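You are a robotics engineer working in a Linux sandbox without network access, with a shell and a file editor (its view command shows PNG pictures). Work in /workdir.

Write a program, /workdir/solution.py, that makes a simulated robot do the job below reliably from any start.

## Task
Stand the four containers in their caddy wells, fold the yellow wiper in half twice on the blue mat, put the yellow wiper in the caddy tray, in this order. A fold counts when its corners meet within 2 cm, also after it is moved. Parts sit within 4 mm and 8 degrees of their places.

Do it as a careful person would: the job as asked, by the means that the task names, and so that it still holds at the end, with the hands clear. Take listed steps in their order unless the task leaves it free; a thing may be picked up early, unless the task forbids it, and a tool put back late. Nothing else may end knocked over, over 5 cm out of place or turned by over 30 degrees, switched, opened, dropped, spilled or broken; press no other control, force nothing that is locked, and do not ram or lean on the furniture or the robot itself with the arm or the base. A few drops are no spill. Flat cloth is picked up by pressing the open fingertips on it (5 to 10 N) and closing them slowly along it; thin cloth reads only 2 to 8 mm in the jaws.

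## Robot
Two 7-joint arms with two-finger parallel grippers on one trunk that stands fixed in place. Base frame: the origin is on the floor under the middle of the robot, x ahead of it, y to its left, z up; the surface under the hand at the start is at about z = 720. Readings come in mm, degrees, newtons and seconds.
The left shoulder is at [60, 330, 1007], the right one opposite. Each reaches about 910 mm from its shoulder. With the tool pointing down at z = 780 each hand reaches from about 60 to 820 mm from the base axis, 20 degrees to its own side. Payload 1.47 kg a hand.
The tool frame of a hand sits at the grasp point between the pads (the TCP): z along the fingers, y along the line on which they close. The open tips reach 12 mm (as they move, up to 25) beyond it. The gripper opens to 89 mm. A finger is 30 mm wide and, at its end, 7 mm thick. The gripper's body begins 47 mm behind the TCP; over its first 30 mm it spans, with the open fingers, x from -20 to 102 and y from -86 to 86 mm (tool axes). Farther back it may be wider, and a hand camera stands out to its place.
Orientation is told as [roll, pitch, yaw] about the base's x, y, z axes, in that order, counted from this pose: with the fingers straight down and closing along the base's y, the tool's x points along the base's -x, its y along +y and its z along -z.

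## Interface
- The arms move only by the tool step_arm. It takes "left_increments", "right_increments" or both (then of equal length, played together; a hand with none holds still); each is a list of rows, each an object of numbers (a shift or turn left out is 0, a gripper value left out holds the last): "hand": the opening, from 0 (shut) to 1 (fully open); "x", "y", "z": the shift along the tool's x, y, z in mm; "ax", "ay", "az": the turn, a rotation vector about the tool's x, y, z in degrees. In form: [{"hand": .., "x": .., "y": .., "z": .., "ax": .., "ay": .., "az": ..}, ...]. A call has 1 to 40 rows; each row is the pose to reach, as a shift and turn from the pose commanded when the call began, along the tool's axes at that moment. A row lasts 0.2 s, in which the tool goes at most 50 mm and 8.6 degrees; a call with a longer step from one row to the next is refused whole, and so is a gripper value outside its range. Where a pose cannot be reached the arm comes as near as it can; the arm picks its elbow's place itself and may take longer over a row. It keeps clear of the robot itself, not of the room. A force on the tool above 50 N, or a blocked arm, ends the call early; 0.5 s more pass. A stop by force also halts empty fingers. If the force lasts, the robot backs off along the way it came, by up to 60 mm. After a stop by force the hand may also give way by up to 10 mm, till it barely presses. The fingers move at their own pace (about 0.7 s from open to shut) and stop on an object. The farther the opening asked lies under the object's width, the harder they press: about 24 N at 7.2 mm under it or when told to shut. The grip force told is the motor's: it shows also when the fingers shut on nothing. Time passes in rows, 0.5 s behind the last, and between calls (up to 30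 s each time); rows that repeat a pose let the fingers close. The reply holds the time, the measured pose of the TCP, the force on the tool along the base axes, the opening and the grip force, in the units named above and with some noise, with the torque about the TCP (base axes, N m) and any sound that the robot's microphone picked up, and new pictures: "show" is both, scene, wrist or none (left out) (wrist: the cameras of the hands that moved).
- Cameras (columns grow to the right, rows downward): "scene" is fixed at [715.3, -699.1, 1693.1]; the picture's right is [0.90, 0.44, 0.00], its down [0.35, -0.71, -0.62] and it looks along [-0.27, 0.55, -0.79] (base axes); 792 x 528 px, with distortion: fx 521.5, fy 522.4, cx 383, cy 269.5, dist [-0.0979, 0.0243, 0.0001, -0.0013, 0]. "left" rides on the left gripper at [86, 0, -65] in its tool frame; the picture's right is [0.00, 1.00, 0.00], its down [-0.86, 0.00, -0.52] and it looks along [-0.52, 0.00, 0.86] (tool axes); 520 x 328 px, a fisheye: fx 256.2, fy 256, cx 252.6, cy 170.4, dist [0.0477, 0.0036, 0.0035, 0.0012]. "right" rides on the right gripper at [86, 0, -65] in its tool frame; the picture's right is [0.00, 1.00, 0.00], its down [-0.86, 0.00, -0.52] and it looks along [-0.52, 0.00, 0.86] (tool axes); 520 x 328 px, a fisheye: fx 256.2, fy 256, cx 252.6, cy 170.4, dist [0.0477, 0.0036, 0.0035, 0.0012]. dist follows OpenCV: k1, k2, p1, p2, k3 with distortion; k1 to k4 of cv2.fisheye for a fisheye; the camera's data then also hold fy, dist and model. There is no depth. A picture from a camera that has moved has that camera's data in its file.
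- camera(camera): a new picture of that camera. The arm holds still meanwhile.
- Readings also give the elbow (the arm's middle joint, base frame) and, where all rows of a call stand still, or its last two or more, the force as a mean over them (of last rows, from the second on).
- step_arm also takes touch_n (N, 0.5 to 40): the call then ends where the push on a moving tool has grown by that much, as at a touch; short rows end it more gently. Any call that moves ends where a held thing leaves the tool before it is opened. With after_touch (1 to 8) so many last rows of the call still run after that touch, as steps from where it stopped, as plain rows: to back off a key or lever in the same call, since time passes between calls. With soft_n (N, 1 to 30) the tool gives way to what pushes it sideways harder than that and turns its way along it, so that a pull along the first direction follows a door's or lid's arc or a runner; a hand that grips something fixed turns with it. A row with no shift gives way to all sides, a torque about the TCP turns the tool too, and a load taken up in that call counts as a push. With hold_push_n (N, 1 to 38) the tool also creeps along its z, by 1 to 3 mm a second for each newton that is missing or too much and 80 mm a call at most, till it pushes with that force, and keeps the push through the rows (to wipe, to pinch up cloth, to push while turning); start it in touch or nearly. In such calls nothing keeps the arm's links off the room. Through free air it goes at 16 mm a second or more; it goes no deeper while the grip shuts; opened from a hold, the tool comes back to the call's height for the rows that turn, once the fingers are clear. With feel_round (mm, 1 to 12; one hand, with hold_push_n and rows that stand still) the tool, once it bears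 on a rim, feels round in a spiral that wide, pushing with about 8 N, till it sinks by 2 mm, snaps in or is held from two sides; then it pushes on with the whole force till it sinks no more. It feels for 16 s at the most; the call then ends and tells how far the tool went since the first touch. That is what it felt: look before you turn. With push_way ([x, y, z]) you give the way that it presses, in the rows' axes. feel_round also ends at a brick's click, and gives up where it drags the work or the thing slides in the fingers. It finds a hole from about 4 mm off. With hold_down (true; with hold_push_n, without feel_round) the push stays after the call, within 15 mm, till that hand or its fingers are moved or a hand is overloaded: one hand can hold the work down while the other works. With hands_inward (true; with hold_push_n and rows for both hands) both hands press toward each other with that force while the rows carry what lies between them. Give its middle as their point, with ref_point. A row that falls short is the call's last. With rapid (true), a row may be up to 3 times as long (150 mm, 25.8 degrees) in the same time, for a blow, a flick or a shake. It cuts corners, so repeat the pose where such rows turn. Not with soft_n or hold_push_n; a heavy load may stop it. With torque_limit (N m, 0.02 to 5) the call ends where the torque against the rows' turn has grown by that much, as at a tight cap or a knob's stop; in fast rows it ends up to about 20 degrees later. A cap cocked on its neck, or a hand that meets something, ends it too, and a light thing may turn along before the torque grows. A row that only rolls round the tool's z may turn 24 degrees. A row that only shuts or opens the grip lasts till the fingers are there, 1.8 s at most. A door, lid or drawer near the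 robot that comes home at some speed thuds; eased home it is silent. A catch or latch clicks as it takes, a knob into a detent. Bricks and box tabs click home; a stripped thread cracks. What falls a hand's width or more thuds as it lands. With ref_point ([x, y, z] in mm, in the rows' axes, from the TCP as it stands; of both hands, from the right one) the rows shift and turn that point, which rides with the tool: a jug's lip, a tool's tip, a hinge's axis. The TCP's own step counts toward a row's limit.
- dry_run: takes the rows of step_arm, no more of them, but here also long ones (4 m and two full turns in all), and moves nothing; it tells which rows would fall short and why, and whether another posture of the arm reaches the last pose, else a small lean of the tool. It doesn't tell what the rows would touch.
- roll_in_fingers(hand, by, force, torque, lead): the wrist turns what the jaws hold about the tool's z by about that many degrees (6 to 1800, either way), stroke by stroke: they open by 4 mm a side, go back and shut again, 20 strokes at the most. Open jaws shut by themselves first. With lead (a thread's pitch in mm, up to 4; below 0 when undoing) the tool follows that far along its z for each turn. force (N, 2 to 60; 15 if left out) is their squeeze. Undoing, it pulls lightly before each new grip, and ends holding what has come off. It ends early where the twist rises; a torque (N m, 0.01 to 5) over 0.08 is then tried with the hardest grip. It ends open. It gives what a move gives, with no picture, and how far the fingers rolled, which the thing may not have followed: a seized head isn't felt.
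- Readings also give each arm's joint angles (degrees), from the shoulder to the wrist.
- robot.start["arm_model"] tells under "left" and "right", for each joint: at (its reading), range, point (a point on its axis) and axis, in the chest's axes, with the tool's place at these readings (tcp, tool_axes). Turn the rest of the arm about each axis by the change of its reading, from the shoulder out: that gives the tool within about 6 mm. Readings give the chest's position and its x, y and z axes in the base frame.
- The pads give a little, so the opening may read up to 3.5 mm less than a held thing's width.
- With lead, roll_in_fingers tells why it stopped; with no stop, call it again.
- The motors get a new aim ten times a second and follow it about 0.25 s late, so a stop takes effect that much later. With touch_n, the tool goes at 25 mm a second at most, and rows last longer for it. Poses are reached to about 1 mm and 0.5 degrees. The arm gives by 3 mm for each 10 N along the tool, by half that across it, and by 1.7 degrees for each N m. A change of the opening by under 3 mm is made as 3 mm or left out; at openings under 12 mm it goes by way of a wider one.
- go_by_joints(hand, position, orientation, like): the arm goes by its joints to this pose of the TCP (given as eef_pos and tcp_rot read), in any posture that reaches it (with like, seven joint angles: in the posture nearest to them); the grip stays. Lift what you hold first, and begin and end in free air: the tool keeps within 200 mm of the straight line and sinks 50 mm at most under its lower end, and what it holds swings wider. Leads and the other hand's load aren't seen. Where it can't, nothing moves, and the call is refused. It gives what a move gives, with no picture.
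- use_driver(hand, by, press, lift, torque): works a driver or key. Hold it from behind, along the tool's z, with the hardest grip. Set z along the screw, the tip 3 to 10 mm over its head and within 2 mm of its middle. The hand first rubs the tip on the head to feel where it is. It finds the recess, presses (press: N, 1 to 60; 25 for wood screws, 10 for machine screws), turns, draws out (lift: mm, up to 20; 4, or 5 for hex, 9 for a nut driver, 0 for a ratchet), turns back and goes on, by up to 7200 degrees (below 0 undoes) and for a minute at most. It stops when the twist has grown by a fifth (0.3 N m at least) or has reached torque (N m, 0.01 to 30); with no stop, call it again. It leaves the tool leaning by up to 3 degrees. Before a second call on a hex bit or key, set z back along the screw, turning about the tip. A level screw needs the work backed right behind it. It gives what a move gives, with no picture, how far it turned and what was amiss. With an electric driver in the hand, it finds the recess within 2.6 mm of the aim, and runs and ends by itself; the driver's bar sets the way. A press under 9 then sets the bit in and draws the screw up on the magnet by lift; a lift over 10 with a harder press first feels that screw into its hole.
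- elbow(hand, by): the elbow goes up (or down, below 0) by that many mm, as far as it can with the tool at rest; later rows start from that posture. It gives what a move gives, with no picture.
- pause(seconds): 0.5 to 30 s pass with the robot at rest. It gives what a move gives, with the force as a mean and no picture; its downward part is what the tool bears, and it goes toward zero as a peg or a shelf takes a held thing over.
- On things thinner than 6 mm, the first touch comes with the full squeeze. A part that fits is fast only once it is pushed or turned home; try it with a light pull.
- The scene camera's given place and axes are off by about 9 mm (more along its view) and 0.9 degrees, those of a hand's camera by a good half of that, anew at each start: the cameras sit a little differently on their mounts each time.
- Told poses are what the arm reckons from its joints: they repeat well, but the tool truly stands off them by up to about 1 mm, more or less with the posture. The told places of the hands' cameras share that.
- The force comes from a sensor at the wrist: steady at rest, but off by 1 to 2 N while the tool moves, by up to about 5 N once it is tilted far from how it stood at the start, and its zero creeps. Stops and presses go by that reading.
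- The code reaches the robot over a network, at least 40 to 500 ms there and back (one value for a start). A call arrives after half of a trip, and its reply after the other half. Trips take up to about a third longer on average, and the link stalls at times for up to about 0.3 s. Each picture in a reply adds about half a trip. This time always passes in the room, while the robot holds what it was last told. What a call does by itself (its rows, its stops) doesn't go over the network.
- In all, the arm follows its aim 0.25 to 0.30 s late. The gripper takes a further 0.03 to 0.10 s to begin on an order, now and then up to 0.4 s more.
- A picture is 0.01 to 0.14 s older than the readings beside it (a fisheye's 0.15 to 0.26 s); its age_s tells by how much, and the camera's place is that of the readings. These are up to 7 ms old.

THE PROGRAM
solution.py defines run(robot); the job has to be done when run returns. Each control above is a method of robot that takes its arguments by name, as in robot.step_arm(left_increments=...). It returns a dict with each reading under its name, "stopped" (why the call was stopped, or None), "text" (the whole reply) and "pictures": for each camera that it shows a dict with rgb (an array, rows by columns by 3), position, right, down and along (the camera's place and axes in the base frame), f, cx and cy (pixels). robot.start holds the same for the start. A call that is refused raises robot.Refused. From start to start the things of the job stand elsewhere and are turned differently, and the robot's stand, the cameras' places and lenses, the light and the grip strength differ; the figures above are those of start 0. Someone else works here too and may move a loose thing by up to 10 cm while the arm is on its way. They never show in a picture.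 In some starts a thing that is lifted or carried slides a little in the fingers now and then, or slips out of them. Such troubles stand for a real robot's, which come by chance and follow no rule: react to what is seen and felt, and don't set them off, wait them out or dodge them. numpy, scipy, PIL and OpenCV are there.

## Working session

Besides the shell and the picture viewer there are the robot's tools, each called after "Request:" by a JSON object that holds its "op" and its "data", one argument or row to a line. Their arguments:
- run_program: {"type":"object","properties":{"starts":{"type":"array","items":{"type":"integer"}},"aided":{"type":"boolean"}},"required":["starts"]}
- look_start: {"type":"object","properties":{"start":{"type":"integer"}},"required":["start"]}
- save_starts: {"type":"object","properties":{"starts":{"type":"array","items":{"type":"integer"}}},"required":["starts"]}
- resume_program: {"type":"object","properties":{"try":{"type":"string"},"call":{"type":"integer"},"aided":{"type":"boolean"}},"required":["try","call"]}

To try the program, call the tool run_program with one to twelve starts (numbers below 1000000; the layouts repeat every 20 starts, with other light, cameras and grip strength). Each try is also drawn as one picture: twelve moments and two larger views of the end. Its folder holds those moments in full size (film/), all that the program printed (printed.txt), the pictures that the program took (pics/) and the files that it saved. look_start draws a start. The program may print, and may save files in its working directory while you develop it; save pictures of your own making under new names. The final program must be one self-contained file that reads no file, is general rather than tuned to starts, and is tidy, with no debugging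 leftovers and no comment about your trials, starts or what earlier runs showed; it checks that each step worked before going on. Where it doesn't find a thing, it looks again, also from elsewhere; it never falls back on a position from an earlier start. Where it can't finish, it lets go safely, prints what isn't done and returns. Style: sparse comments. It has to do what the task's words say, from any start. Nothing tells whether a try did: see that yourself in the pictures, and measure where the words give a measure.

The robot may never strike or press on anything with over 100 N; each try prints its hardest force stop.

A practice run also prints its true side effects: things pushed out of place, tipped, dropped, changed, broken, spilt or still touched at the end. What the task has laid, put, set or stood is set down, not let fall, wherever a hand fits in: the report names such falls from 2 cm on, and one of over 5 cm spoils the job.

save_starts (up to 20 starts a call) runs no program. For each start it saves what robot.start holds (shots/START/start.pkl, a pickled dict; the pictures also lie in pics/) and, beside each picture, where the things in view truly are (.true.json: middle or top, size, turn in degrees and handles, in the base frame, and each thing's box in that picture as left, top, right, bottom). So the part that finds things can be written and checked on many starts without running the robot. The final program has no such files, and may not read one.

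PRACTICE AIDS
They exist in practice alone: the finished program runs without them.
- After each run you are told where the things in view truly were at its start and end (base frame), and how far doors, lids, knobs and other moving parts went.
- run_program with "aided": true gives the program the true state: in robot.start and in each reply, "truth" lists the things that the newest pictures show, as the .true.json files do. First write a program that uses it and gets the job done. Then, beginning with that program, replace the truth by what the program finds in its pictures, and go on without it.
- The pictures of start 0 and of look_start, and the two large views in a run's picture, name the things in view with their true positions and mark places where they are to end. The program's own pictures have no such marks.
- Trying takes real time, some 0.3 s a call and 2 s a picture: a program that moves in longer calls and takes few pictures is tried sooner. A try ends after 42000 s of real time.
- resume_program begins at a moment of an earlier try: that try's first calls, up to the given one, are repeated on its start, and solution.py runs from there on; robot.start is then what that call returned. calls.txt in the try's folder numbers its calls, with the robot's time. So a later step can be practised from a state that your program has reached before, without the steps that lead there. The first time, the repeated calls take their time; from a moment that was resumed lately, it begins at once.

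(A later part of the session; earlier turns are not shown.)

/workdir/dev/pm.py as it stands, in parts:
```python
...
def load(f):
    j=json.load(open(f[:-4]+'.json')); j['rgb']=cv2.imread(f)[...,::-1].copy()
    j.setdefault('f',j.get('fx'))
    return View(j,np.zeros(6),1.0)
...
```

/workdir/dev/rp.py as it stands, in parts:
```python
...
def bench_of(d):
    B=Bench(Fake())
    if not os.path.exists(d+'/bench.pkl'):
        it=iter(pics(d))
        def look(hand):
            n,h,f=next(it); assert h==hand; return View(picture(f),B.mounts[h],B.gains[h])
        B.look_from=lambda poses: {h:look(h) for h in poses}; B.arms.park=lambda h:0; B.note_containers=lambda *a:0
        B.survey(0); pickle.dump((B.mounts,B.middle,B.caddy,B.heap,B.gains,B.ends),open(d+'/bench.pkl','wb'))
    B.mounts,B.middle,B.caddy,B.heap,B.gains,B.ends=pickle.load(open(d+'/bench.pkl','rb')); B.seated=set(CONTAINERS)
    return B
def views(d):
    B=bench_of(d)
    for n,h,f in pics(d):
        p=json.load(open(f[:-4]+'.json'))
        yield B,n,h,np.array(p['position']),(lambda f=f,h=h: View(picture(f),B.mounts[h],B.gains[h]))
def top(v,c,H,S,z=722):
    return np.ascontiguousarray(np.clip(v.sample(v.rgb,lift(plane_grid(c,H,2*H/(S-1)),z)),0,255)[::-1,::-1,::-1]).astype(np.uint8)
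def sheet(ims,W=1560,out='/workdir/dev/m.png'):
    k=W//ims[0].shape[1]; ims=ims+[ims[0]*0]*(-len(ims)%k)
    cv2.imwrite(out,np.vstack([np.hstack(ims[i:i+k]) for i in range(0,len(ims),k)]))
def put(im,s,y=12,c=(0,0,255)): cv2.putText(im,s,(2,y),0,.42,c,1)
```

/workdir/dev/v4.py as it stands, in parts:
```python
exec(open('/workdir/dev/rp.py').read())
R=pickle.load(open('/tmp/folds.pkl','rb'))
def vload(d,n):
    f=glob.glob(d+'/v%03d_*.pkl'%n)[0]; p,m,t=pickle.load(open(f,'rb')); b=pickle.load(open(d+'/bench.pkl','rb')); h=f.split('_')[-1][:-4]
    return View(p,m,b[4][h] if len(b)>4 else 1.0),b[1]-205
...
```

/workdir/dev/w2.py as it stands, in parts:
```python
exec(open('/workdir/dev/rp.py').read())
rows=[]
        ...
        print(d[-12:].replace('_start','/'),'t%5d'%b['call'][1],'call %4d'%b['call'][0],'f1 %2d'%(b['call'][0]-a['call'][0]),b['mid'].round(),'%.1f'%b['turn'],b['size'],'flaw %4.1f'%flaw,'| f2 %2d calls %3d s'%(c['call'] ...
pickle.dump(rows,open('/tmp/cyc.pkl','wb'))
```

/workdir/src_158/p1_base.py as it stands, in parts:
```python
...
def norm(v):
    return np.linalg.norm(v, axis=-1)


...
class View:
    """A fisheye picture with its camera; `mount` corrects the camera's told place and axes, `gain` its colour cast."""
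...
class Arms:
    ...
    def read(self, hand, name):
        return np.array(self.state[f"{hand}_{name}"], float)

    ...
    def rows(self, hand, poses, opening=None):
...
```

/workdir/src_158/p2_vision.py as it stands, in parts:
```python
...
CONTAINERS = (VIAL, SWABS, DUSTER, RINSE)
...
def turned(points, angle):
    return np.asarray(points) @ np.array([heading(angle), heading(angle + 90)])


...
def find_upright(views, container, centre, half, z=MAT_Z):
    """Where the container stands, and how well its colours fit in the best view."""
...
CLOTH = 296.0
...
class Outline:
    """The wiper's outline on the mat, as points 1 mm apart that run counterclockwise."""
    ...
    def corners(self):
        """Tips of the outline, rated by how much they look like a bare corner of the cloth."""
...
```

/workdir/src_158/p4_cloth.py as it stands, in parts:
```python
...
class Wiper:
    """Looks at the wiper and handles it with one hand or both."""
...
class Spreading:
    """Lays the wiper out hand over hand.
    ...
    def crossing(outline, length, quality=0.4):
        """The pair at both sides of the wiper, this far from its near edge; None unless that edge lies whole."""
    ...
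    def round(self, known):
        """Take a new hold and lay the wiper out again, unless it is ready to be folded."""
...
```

```bash
cd /workdir; cat > dev/w3.py <<'E'
exec(open('/workdir/dev/rp.py').read())
R=pickle.load(open('/tmp/folds.pkl','rb')); rows=[]
def vload(d,n):
    f=glob.glob(d+'/v%03d_*.pkl'%n)[0]; p,m,t=pickle.load(open(f,'rb')); b=pickle.load(open(d+'/bench.pkl','rb')); h=f.split('_')[-1][:-4]
    return View(p,m,b[4][h] if len(b)>4 else 1.0),b[1]-205
def ends(pts,mid,turn):
    L=turned(pts-mid,-turn); return np.array([[np.mean(L[(s*L[:,0]>130)&(abs(L[:,1]-y)<10),0]) for y in (55,-55)] for s in (1,-1)])
for r in R:
    if 'Lpacket' not in r: continue
    S=r['S']; C=r['packet']; g=norm(C[:,None]-C).max(); L=r['Lpacket']
    W=[w for w in r['w'] if ',' in w]; n1=next((i for i,w in enumerate(W) if max(map(float,w.split(',')))<3.8),2)+1
    v,near=vload(r['d'],r['vs']); O=Outline(v,np.array(r['srect'][:2]),near); E=ends(O.points,r['srect'][:2],r['srect'][2])
    f=lambda a:str(np.round(a).astype(int).tolist()).replace(' ','')
    o,i=(S[0,0]+S[3,0])/2,(S[1,0]+S[2,0])/2
    rows.append((o,'%s m%d outer %4.1f inner %4.1f | lenL-R %4.1f midL %4.1f midR %4.1f | %-28s x %-15s y %-15s %2d'%(r['d'][-11:].replace('_start','/'),r['o'][0]%2,o,i,(E[0]-E[1])@[1,-1],*E.mean(0),' '.join(W[n1:]),f(L[:,0]),f(L[:,1]),g)))
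for _,s in sorted(rows): print(s)
for r in pickle.load(open('/tmp/cyc.pkl','rb')):
    b,c=r['strip'],r['packet']
    if c: E=ends(b['pts'],b['mid'],b['turn']); r['k']=(E[0]-E[1])@[1,-1]; r['n']=round((c['call'][0]-b['call'][0]-4)/8.3); rows.append((r['d'][-12:-9],r['n'],round(float(r['k']),1)))
for run in('151','158'):
    for n in (1,2,3): print(run,n,sorted(x[2] for x in rows if x[:2]==(run,n)))
E
python3 dev/w3.py
```

```text
137/22 m1 outer -5.8 inner -3.2 | lenL-R -2.2 midL -1.0 midR  0.5 | 11.9,4.3 7.6,2.6 11.9,3.6    x [73,27,0,54]    y [67,12,0,73]    99
146/62 m1 outer -4.6 inner -3.8 | lenL-R -3.7 midL -1.3 midR  0.0 | 4.8,4.0                      x [24,9,0,-2]     y [15,11,0,0]     30
138/34 m1 outer -4.3 inner  1.0 | lenL-R -1.8 midL -0.4 midR  0.1 | 5.3,6.0                      x [17,0,0,4]      y [9,1,0,-1]      20
146/63 m1 outer -4.1 inner  1.6 | lenL-R  0.8 midL -0.7 midR  0.4 | 10.7,5.2 7.1,5.7             x [14,-4,0,3]     y [8,1,0,2]       23
142/42 m1 outer -3.4 inner  0.9 | lenL-R  2.7 midL -0.8 midR  0.5 | 4.4,6.4                      x [21,3,0,3]      y [11,2,0,4]      23
137/22 m1 outer -2.7 inner -1.9 | lenL-R  0.1 midL -0.8 midR  0.3 | 4.0,4.0                      x [20,19,0,14]    y [16,16,0,18]    25
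142/45 m1 outer -2.3 inner -0.2 | lenL-R -0.2 midL -0.5 midR  0.4 | 5.3,4.1                      x [12,0,0,10]     y [12,5,0,11]     22
138/34 m1 outer -1.9 inner -0.5 | lenL-R  0.4 midL  0.4 midR  0.6 | 4.8,3.6                      x [7,3,0,0]       y [2,-1,0,4]       7
137/28 m1 outer -1.9 inner -0.8 | lenL-R  0.6 midL  0.1 midR  0.6 | 6.0,3.6                      x [17,1,0,3]      y [6,-5,0,2]      18
137/22 m1 outer -1.7 inner -1.8 | lenL-R -0.8 midL  0.5 midR -0.4 | 5.6,4.3                      x [5,2,0,2]       y [2,2,0,1]        6
142/51 m1 outer -1.2 inner -1.3 | lenL-R -0.5 midL -0.9 midR  0.3 | 5.2,6.0                      x [23,23,0,16]    y [18,20,0,16]    30
138/32 m1 outer -1.2 inner -1.7 | lenL-R -1.4 midL -1.4 midR  0.4 | 4.8,4.0                      x [7,6,0,5]       y [-10,-7,0,3]    14
138/20 m1 outer -1.2 inner -0.9 | lenL-R  1.3 midL -0.2 midR  0.1 | 5.2,3.2 6.0,4.3              x [11,4,0,12]     y [18,12,0,11]    21
138/34 m1 outer -1.1 inner -2.2 | lenL-R -0.7 midL -0.4 midR  0.6 | 7.9,8.4                      x [65,8,0,3]      y [-17,-3,0,4]    67
146/60 m1 outer -1.0 inner -1.1 | lenL-R -2.3 midL -1.3 midR  0.3 | 5.9,9.2 6.7,4.5              x [2,1,0,6]       y [8,6,0,2]       15
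146/59 m1 outer -0.8 inner  1.1 | lenL-R -1.2 midL  0.3 midR  0.3 | 4.8,5.5                      x [7,4,0,2]       y [3,8,0,0]        9
142/47 m1 outer -0.7 inner -0.5 | lenL-R -2.0 midL -0.2 midR  0.6 | 10.5,2.8 4.8,3.5             x [4,4,0,1]       y [-14,-14,0,2]   17
142/46 m1 outer -0.6 inner -0.2 | lenL-R -0.9 midL -0.1 midR -0.0 | 6.0,3.5                      x [11,1,0,4]      y [4,1,0,5]       12
142/46 m1 outer -0.6 inner  1.0 | lenL-R -0.1 midL -0.2 midR  0.8 | 5.2,3.5                      x [4,1,0,1]       y [0,0,0,3]        5
138/20 m1 outer -0.6 inner -0.1 | lenL-R  0.0 midL  0.2 midR  0.2 | 6.4,4.1                      x [3,2,0,4]       y [0,2,0,1]        8
137/31 m0 outer -0.5 inner -2.4 | lenL-R  1.8 midL -0.9 midR -0.1 | 4.4,4.4                      x [4,2,0,11]      y [4,0,0,2]       11
146/59 m1 outer -0.5 inner -0.9 | lenL-R -0.4 midL -1.7 midR  0.1 | 4.0,4.8                      x [26,24,0,20]    y [17,18,0,17]    30
138/38 m1 outer  0.5 inner  0.7 | lenL-R  1.3 midL -0.5 midR -0.0 | 5.6,4.0                      x [9,-9,0,0]      y [1,-7,0,0]      19
146/57 m1 outer  0.6 inner -0.2 | lenL-R -2.7 midL -0.2 midR  0.4 | 7.1,5.4                      x [3,1,0,6]       y [-1,0,0,1]       7
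138/27 m1 outer  0.7 inner  0.4 | lenL-R -0.4 midL -0.1 midR  0.0 | 5.7,4.0                      x [5,2,0,6]       y [2,3,0,-2]      18
146/62 m0 outer  0.8 inner -4.5 | lenL-R  0.4 midL -1.0 midR  0.5 | 6.4,3.5                      x [15,14,0,14]    y [11,10,0,11]    18
142/43 m1 outer  0.9 inner  0.7 | lenL-R -2.6 midL -0.7 midR  0.7 | 5.6,4.1                      x [2,1,0,3]       y [1,1,0,1]        6
146/61 m1 outer  1.0 inner  0.1 | lenL-R  0.3 midL -0.0 midR  0.4 | 13.3,4.7 3.9,4.4             x [2,4,0,14]      y [6,5,0,13]      19
142/41 m0 outer  1.4 inner -2.3 | lenL-R  0.6 midL -0.7 midR -0.0 | 5.0,4.0                      x [5,2,0,14]      y [-1,-4,0,7]     16
138/26 m1 outer  1.9 inner -0.1 | lenL-R  1.0 midL -0.5 midR  0.2 | 4.1,4.1                      x [10,-7,0,8]     y [0,-9,0,-8]     29
142/48 m0 outer  2.0 inner -2.8 | lenL-R  0.0 midL -0.7 midR  0.3 | 5.2,4.4                      x [5,4,0,16]      y [1,-1,0,7]      18
137/25 m0 outer  2.0 inner -1.7 | lenL-R  1.9 midL -0.7 midR  0.3 | 8.0,6.4 10.2,4.5 10.9,5.8    x [17,-5,0,30]    y [1,-6,0,28]     48
138/39 m0 outer  2.0 inner -2.3 | lenL-R -0.3 midL -1.6 midR  0.4 | 8.0,3.8                      x [9,4,0,13]      y [4,2,0,10]      17
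146/56 m0 outer  2.0 inner -4.1 | lenL-R  1.8 midL -0.7 midR  0.3 | 12.2,6.7 11.5,6.1 8.3,4.8    x [6,2,0,16]      y [2,-3,0,7]      17
146/56 m0 outer  2.0 inner -2.9 | lenL-R  0.1 midL -0.3 midR -0.2 | 3.8,4.8                      x [18,17,0,11]    y [14,9,0,1]      23
137/23 m1 outer  2.0 inner -0.7 | lenL-R  1.4 midL  0.1 midR -0.2 | 12.0,3.6 12.9,4.5 9.5,3.6    x [10,11,0,18]    y [10,9,0,14]     23
142/49 m0 outer  2.2 inner -4.1 | lenL-R  1.9 midL -1.2 midR  0.1 | 5.0,4.0                      x [5,3,0,12]      y [-2,-6,0,3]     13
142/47 m0 outer  2.2 inner -2.4 | lenL-R  1.5 midL -0.2 midR  0.4 | 5.2,5.2                      x [3,1,0,11]      y [3,-2,0,6]      13
138/36 m1 outer  2.3 inner  0.4 | lenL-R -2.3 midL -0.3 midR -0.3 | 4.8,3.7                      x [19,2,0,7]      y [20,13,0,5]     27
146/57 m0 outer  2.5 inner -2.8 | lenL-R  1.2 midL -0.2 midR  0.2 | 8.2,5.4                      x [4,2,0,13]      y [-5,-7,0,5]     16
137/24 m0 outer  2.7 inner -2.6 | lenL-R  0.6 midL -0.2 midR  0.3 | 7.7,6.1                      x [3,1,0,10]      y [1,-3,0,5]      12
137/37 m0 outer  2.7 inner -2.5 | lenL-R -0.7 midL -0.6 midR  0.6 | 8.0,3.6 5.3,3.6              x [5,2,0,12]      y [4,2,0,8]       15
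137/28 m0 outer  2.7 inner -3.6 | lenL-R -0.6 midL -0.5 midR  0.2 | 4.3,3.6                      x [18,18,0,19]    y [11,9,0,9]      25
137/24 m0 outer  3.3 inner -2.8 | lenL-R  5.2 midL  0.0 midR -1.8 | 7.7,7.0                      x [8,4,0,14]      y [-3,-6,0,9]     18
137/21 m0 outer  3.3 inner -2.5 | lenL-R  0.6 midL -0.3 midR  0.3 | 6.0,3.9                      x [1,1,0,10]      y [1,-2,0,5]      17
138/27 m0 outer  3.3 inner -2.7 | lenL-R  1.2 midL -0.3 midR  0.2 | 8.4,3.6                      x [9,4,0,15]      y [6,2,0,8]       23
146/59 m0 outer  3.6 inner -2.3 | lenL-R  2.9 midL -0.4 midR  0.4 | 10.5,4.0 5.2,5.2             x [4,1,0,14]      y [-2,-4,0,4]     16
138/39 m0 outer  3.6 inner -1.9 | lenL-R  2.8 midL -0.3 midR  0.2 | 8.4,6.6                      x [1,1,0,9]       y [5,2,0,5]       15
146/57 m0 outer  3.7 inner -4.6 | lenL-R  2.9 midL -0.2 midR -0.3 | 5.1,3.7                      x [5,3,0,12]      y [0,-4,0,6]      13
138/33 m1 outer  3.9 inner  0.5 | lenL-R -1.7 midL -1.1 midR  0.6 | 5.7,3.6                      x [28,28,0,31]    y [27,28,0,24]    44
138/30 m0 outer  4.1 inner -0.9 | lenL-R  5.3 midL -0.1 midR  0.2 | 11.2,5.6 11.2,4.5 10.9,6.7   x [19,6,0,28]     y [1,-12,0,19]    38
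142/51 m0 outer  4.3 inner -6.3 | lenL-R  4.6 midL -0.4 midR -0.1 | 6.5,3.6                      x [19,20,0,23]    y [11,7,0,7]      31
137/25 m0 outer  4.8 inner -2.5 | lenL-R  3.6 midL -0.0 midR  0.1 | 7.0,3.5                      x [2,0,0,8]       y [7,5,0,7]       16
138/30 m0 outer  5.5 inner -2.8 | lenL-R  6.4 midL -2.0 midR  1.4 | 4.5,5.6                      x [4,0,0,15]      y [-2,-5,0,5]     18
142/44 m0 outer  6.5 inner -4.6 | lenL-R  4.2 midL -0.8 midR -0.7 | 10.8,3.6 9.5,4.0 10.8,11.2   x [34,7,0,55]     y [10,-24,0,35]   75
137/33 m0 outer  6.8 inner -4.7 | lenL-R -0.4 midL -0.4 midR  0.2 | 10.7,3.6 10.7,4.4 10.7,4.0   x [11,3,0,25]     y [11,-6,0,19]    34
142/41 m0 outer  7.2 inner -0.7 | lenL-R -1.0 midL -0.4 midR  0.1 | 5.0,4.3                      x [4,2,0,29]      y [2,5,0,-12]     43
146/58 m0 outer  7.2 inner -5.4 | lenL-R  2.0 midL -1.0 midR -0.1 | 7.2,4.2                      x [15,14,0,21]    y [10,6,0,0]      26
151 1 [-2.5, -2.1, -1.7, -1.7, -1.2, -0.9, -0.5, -0.1, 0.1, 0.2, 0.5, 1.0, 1.1, 1.4, 1.7, 1.7, 1.9, 2.1, 2.1, 2.4, 2.6, 2.9, 3.5, 4.4, 9.2]
151 2 [-1.4, -0.7, 1.0, 2.5]
151 3 [-2.3, 0.1, 2.0]
158 1 [-5.6, -2.9, -2.6, -2.5, -2.5, -2.4, -2.4, -2.1, -1.7, -1.1, -1.0, -0.9, -0.4, -0.3, 0.1, 0.4, 0.7, 0.9, 1.4, 1.7, 2.1, 2.4, 3.6, 5.3]
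158 2 [-1.2, 0.1, 0.4]
158 3 [-2.4, -2.3, -1.8, -1.7, -1.4, 0.0, 0.1, 1.1, 1.2, 1.5, 2.0, 2.3, 2.4, 2.6, 3.3, 3.5, 4.4, 5.5, 8.3]
```

```bash
cd /workdir; python3 dev/pm.py 173 158_start310 1440 2420
```

```text
(no output)
```

View /workdir/dev/m.png

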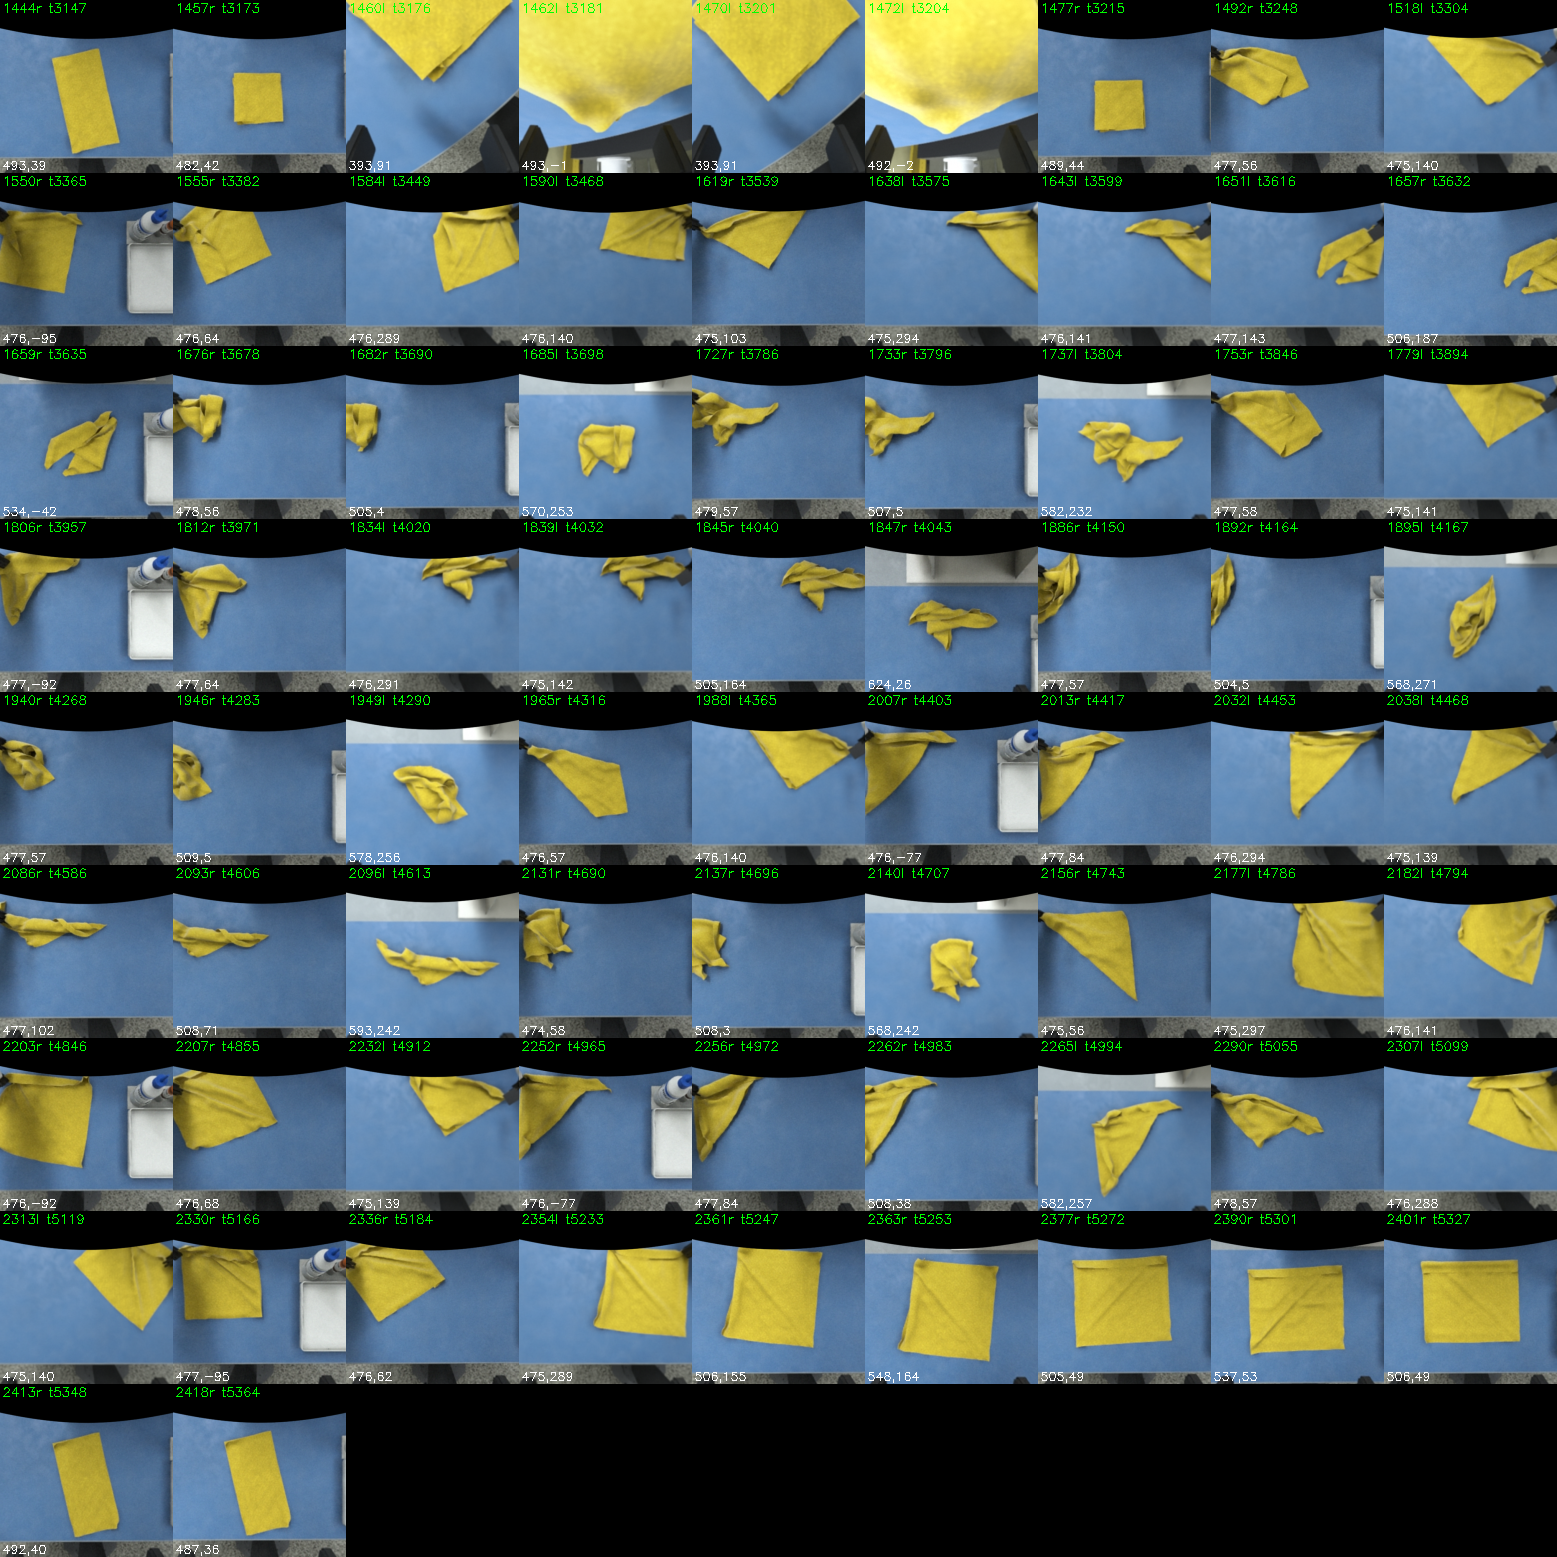

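```bash
cd /workdir; cat > dev/w4.py <<'E'
exec(open('/workdir/dev/rp.py').read())
ims=[]; n=[0,0]
for d in sorted(glob.glob('/workdir/runs/158_*/seq.pkl')):
    seq=pickle.load(open(d,'rb')); d=os.path.dirname(d); V=list(views(d))
    for a,b in zip(seq,seq[1:]):
        if not(a and b) or a['area']<45000 or a['bulk']<85: continue
        B,_,h,pos,get=V[a['i']]; lane=Wiper(B).lane
        if not (h=='right' and pos[1]<lane-95 or h=='left' and pos[1]>lane+240): continue
        v=get(); O=Outline(v,a['c'],B.middle-205); t=Spreading.crossing(O,CLOTH/8,0.2)
        ok=t and t.gap>235 and O.mask.sum()>.6*CLOTH**2; n[bool(ok)]+=1
        if ok: continue
        S=222; im=top(v,O.middle,222,S); cs=sorted((c for c in O.corners() if c.quality>.2),key=lambda c:c.tip[0])[:2]
        for c in O.corners(): cv2.putText(im,'%d'%(c.quality*100),tuple(((222-(c.tip-O.middle))/2).astype(int)[::-1].tolist()),0,.4,(255,255,255),1)
        put(im,'%s %d%s A%.2f L%d g%d'%(d[-3:],a['n'],h[0],O.mask.sum()/CLOTH**2,norm(cs[0].tip-cs[1].tip) if len(cs)>1 else 0,t.gap if t else 0)); ims.append(im)
print(n,CLOTH); sheet(ims[:63])
E
python3 dev/w4.py
```

```text
[46, 23] 296.0
```

View /workdir/dev/m.png

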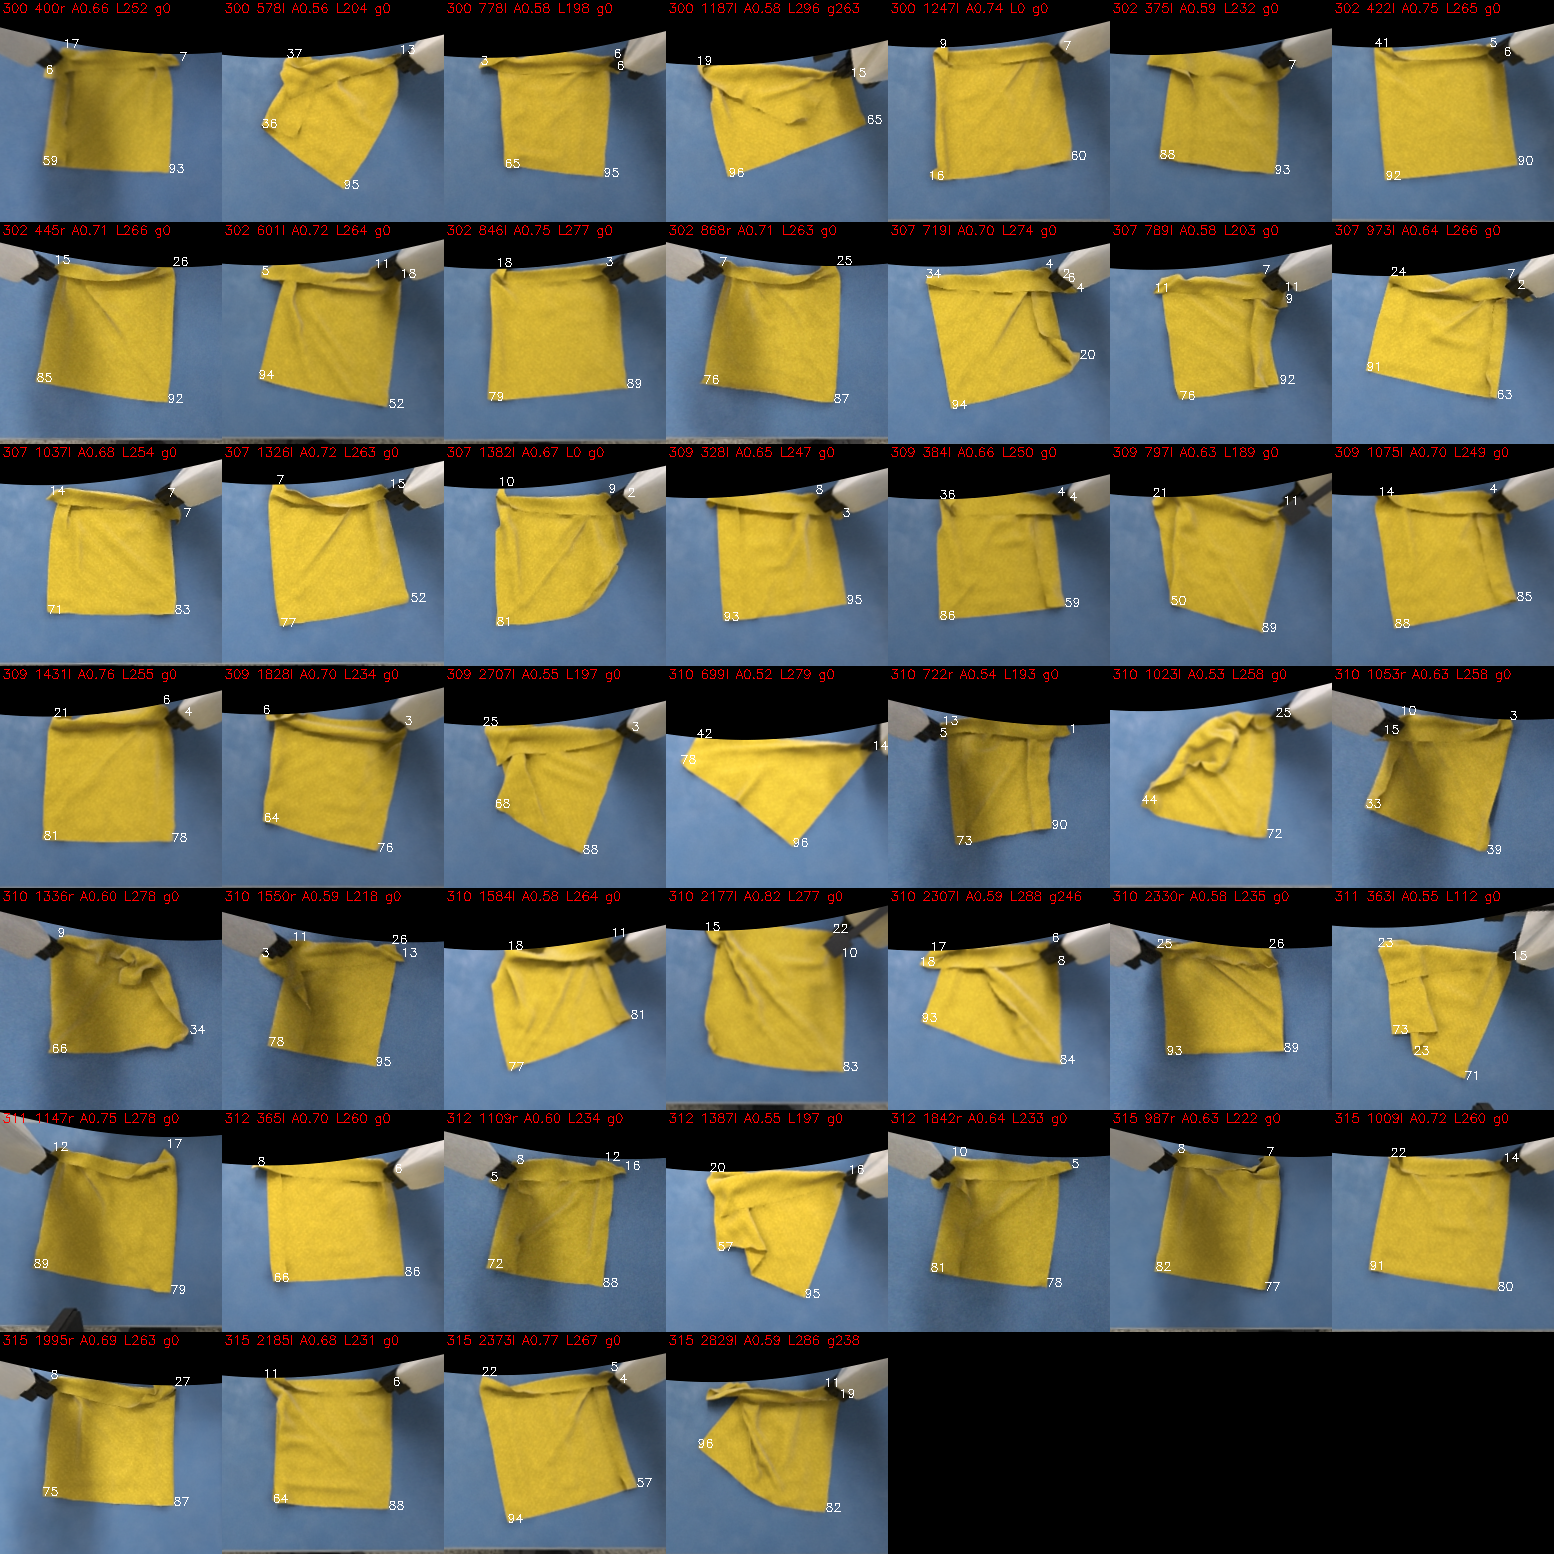

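```bash
cd /workdir; cat dev/u6.py; python3 dev/u6.py 142 146 | cut -c1-700
```

```text
import glob,re,sys
for f in sorted(sum((glob.glob('/workdir/runs/%s_*/log.txt'%r) for r in sys.argv[1:]),[])):
    s=f.split('/')[-2].replace('_start','/')+' '
    on=False
    for l in open(f):
        w=l.split()
        if not w: continue
        if w[0]=='ROUND':
            on=True; s+=' |'+('<' if "'left'" in l else '>' if "'right'" in l else '%d:'%float(w[3]))
        if not on: continue
        if w[0]=='HOLD':
            m=re.search(r'depth ([\d.]+) true (?:\((\d), \[([\d.]+), ([\d.]+))?',l); s+=w[1][0].upper()+((m[2] if float(m[3])<12 else '?') if m[2] else ''); dep=''
        if w[0]=='lifted': s+='(%d/%.1f)'%(float(w[1]),float(w[2]))
        if w[0]=='stretch': s+='g%d'%(float(w[1])-7)
        if w[0]=='FLAP': s+=('OK' if w[3]=='True' else 'f' if w[1]=='True' else '')
        if 'turn hang' in l: s+='T'
        if w[0]=='FLAT': s+='FLAT'
        if w[0]=='PASSED': s+='+'
        if w[0]=='REDO': s+='\n      '
        if w[0]=='TROUBLE': s+='!'+''.join(x[0] for x in w[1:7])
    print(s)
142/40  |285:L? |<R2g270 |>L1g245 |<!twcbtw |448:L1 |<R3g338 |>L2g219 |< |<!twliab |675:L1 |<!twliab |774:L? |<!twcbtw |852:L? |<!twliab |946:L1 |<!twliab |1040:L3 |<R1g309 |>L0g229 |<R3g242 |1256:L2 |<R0g370 |>
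142/41  |172:L? |<R2g271 |>L1g227 |306:FLAT+
       |452:R2 |>L?g271 |<R2g288 |>L?g290 |>L3g192 |<R?g219 |>!twcbtw |738:L1 |<R?g292 |<R2g212 |>L3g234 |<R?g332 |>L0g233 |1052:T |1088:FLAT
       |1169:L2 |<R2g210 |1257:T |1295:FLAT!tffiu1 |1368:
142/42  |380:L3 |<R1g370 |>L0g234 |< |<R3g193 |>!twcbtw |655:L? |<!twcbtw |747:L3 |<!twliab |852:L? |<R3g210 |>L0g251 |1058:FLAT
       |1165:L2 |<R?g300 |<R3g214 |1357:
142/43  |236:L? |<R?g238 |360:T |400:L? |<!twliab |505:L? |<R?g219 |>L2g254 |<R0g217 |>L?g310 |<R?g247 |<R0g301 |>!apdnco |945:L1 |<R0g230 |1048:T |1090:FLAT+
       |1243:
142/44  |240:L? |<R2g321 |>L1g245 |381:FLAT
       |505:L0 |<!twliab |569:L0 |<R?g214 |> |>L?g232 |<R?g249 |< |<R3g290 |>L2g242 |<R1g240 |>L?g219 |<R?g242 |>L?g202 |>!apdnco |1217:L2 |<R?g293 |<
142/45  |236:L? |<R?g188 |>L3g198 |<R0g222 |>L1g225 |<R?g275 |<R0g209 |582:T |615:L0 |<R?g309 |<R3g205 |>L2g215 |<R1g246!amee(i |872:L0 |<R?g219 |989:T |1027:L1 |<R2g225 |1123:T |1155:FLAT
       |1243:
142/46  |362:L? |<R1g249 |>L0g234 |525:FLAT+
       |694:R2 |>!twliab |790:L3 |<R2g237 |>L1g240 |<R0g235 |1020:T |1061:FLAT
       |1230:
142/47  |306:L? |<R2g246 |>L3g197 |<R1g353 |>L0g213 |<!twcbtw |547:L3 |<R2g202 |634:T |672:FLAT+
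       |829:L1 |<R?g232 |> |>!twliab |974:L0 |<R1g217 |>L2g243 |<R1g223 |1184:T |1218:FLAT+
       |1362:
142/48  |360:L? |<R1g318 |>L2g244 |497:T |529:FLAT
       |628:L2 |<R?g302 |<R0g236 |>L3g236 |<R2g236 |>L1g239 |<R0g245 |>!apdnco |982:L3 |<R1g361 |>L2g218 |< |<R3g211 |>L?g220 |<!twliab |1294:L? |<!twliab |1349:L? |<
142/49  |224:L? |<!twliab |279:L2 |<R1g232 |376:T |423:FLAT+
       |568:L2 |<R3g223 |>L?g258 |>L2g218 |<R?g261 |<R1g224 |>L2g228 |<!apdnco |960:L3!amee(i |991:L? |<R?g213 |>L?g262 |< |<R2g320 |>L1!tfgnc1 |1300:L1 |<
142/50 
142/51  |254:L? |<R2g200 |>L3g217 |419:T |456:FLAT
       |550:L2 |<R?g283 |<R0g329 |>L3g224 |790:FLAT
       |888:L1 |<R?g281 |<R0g178 |>L1g223 |<R2g225 |>L3g228 |<R0g214 |>!apdnco |1287:L1 |<R?g214 |>
146/52 
146/53  |232:L?(24/4.8) |<!twcbtw |294:L3(44/0.0)(49/1.5)(72/1.5)(94/0.0)!tfgnc3 |377:L3(44/0.0)(49/0.0)(72/2.7) |<R1(18/3.6)g223 |>L?(18/8.0)(23/2.4)g258 |< |<R?(18/2.7)g221 |> |>L3(18/2.4)g281 |<R0(18/3.2)g254 |> |>!twliab |837:L3(44/2.0) |<R?(18/2.0)g322 |>L?(18/2.7)g331 |<R1(18/2.0)g241f |>L?(18/4.4)(23/3.2)g245 |<R2(18/2.4)g266 |>L3(18/1.5)(23/2.0)g349 |>!apdnco |1242:L3(18/3.6) |<R?(18/3.6)g217 |>
146/54 
146/55 
146/56  |222:L?(24/3.8) |<R2(18/2.6)g279 |>L3(18/2.6)g238f |<R1(18/1.9)g320 |>L0(18/3.5)g232 |<R3(18/2.9)g224 |> |>L1(18/1.9)g383 |<R2(44/2.6)g233OK |629:FLAT
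       |711:L3(44/1.9)!amee(i |752:L3(18/2.9) |<!twliab |805:L?(44/3.2)(49/4.8)(72/3.2)(94/2.6) |<R?(18/3.5)g216OK |953:T |992:FLAT
       |1131:L2(44/1.3)(49/1.3)(72/0.0)(94/1.3)!twso1 |1219:L0(18/2.9) |<R1(18/2.6)g243f |>L?(18/2.9)g201f |<
146/57  |390:L?(24/4.1) |<R2(18/2.4)g253 |>L1(18/2.4)g252OK |524:FLAT+
       |682:R?(50/0.0)(55/0.0)!tfgnc7 |726:R?(44/2.0) |>L1(18/2.4)g265 |<R2(18/2.4)g241OK |842:FLAT+
       |975:R?(44/2.4) |>L1(18/2.4)g279 |<R0(18/2.4)g241f |>L3(18/2.4)g215OK |1154:T |1191:FLAT+
146/58  |193:L3(24/8.4) |<R1(18/1.9)g308 |>L0(18/1.9)g250OK |342:FLAT!tffiu4 |415:L?(44/1.5)(49/1.5)(72/0.4)(94/1.5)!amee(i |508:L2(44/3.4)(49/2.7) |<R1(18/2.7)g176 |>L0(18/2.7)g200f |<R3(18/2.3)g190f |>L2(18/2.3)g249OK |756:T |800:FLAT
       |902:L1(44/1.9)!amee(i |942:L?(44/1.9) |<!twliab |1005:L?(44/2.7) |<R?(18/2.7)g275 |>L2(18/2.7)g313 |<R3(18/1.9)g234f |>L0(18/2.3)g206f |<R1(18/1.5)(23/1.9)g185f |>L2(18/2.7)g246OK |1366:
146/59  |212:L?(24/2.8) |<R2(18/2.8)g207OK |304:T |341:FLAT
       |431:L?(50/2.5) |<R0(18/2.8)g318 |>L3(18/2.0)g239OK |573:T |611:FLAT+
       |757:R?(50/2.8) |>L2(18/2.8)g321 |<R1(18/2.0)g250OK |883:T |917:FLAT
       |1074:R?(50/6.5) |>!twliab |1122:L?(18/2.0) |<R?(22/1.2)(27/2.0)g262 |<R?(22/2.0)g271 |>L?(18/2.8)g221f |<R2(18/3.5)g214f |>
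146/60  |252:L?(24/3.6) |<!twliab |307:L?(44/3.1)(49/3.9)(72/2.5) |<R1(18/2.5)g323 |>L2(18/3.6)g241 |< |<R3(18/2.5)g228 |> |>L1(18/2.5)g386 |<R0(44/2.8)g232OK |687:FLAT!tffiu7 |736:L0(44/2.5) |<R2(18/2.8)g354 |>L3(44/0.0)(49/0.0)(72/1.1)!twso8 |903:L3(18/2.5) |<R2(18/2.5)g236OK |995:T |1031:FLAT+
       |1221:
146/61  |276:L?(24/3.9) |<R2(18/7.5)(23/3.9)g275 |>L1(18/2.3)!twso4 |432:L3(44/1.6)(49/2.1) |<R2(18/2.9)g248f |>L3(18/2.3)g199OK |610:T |647:FLAT!tffiu7 |742:L?(44/2.3)!amee(i |779:L?(44/3.1)(49/2.3) |<R0(18/2.3)g292 |>L3(18/2.1)g244OK |948:T |986:FLAT
       |1093:L?(50/2.3) |<!twliab |1158:L0(44/1.6)(49/2.1) |<R?(22/2.9)g298 |<R3(18/2.3)g231f |>L2(18/2.9)g228OK |1377:
146/62  |227:L3(24/2.4) |<R2(18/2.4)g225f |>L1(18/2.4)g191f |<R?(18/2.9)g319 |>L0(18/3.3)g219 |<R1(18/3.3)g237 |> |>L?(18/3.3)g229f |<R?(18/3.5)g283 |>L1(18/2.4)g241f |<R2(18/2.4)g229OK |694:T |731:FLAT
       |817:L0(44/2.9) |<R0(18/2.9)g373 |>L3(44/1.5)(49/0.0)(72/2.0)!twso9 |983:L1(44/2.4) |<R3(18/2.0)g350!amee(i |1085:L3(44/0.0)(49/2.4) |<R1(18/2.4)g351 |>L0(44/2.4)g223OK |1237:T |1271:FLAT
       |1363:
146/63  |199:L?(24/2.3) |<R?(18/2.7)g236 |>L0(18/2.7)g277 |<R3(18/2.3)g236f |>L2(18/2.7)g242OK |422:FLAT
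       |547:L?(50/2.3) |<R2(18/2.7)g320 |>L0(18/2.3)g378 |<R1(44/0.0)(49/2.1)g228OK |757:!twso7 |793:L1(44/1.7)(49/1.7)(72/1.7)(94/0.0)!tfgnc8 |874:L1(44/0.0)(49/0.0)(72/0.0)(94/1.7)!amee(i |969:L?(44/4.0)(49/4.0)(72/3.1)(94/2.3) |<R1(18/2.3)g240 |>L0(18/3.1)g252 |<R3(18/3.1)g235 |>L?(18/6.1)(23/6.7)(46/2.3)g229 |<R3(18/2.1)g251 |>L2(18/3.1)g234f |<
```

```bash
cd /workdir; sed -n '/^class View/,/^class Outline/p' src/p2_vision.py | sed -n 1,330p
```

```text
(no output)
```

```bash
cd /workdir; cat > dev/w5.py <<'E'
exec(open('/workdir/dev/rp.py').read())
d='/workdir/runs/158_start318'; V=list(views(d)); print(len(V)); ims=[]
can=[c for c in CONTAINERS if 'duster' in c.name][0]
for B,n,h,pos,get in V[28:58]:
    v=get(); im=cv2.resize(np.ascontiguousarray(np.clip(v.rgb,0,255).astype(np.uint8)[...,::-1]),(312,197))
    try: spot,fit=find_upright([v],can,np.array([275.,335]),120,720)
    except Exception as e: spot,fit=np.zeros(2),0
    s='%d%s %s -> %s %.2f'%(n,h[0],pos.round().astype(int),spot.round().astype(int),fit); put(im,s); ims.append(im)
sheet(ims)
E
python3 dev/w5.py
```

```text
69
```

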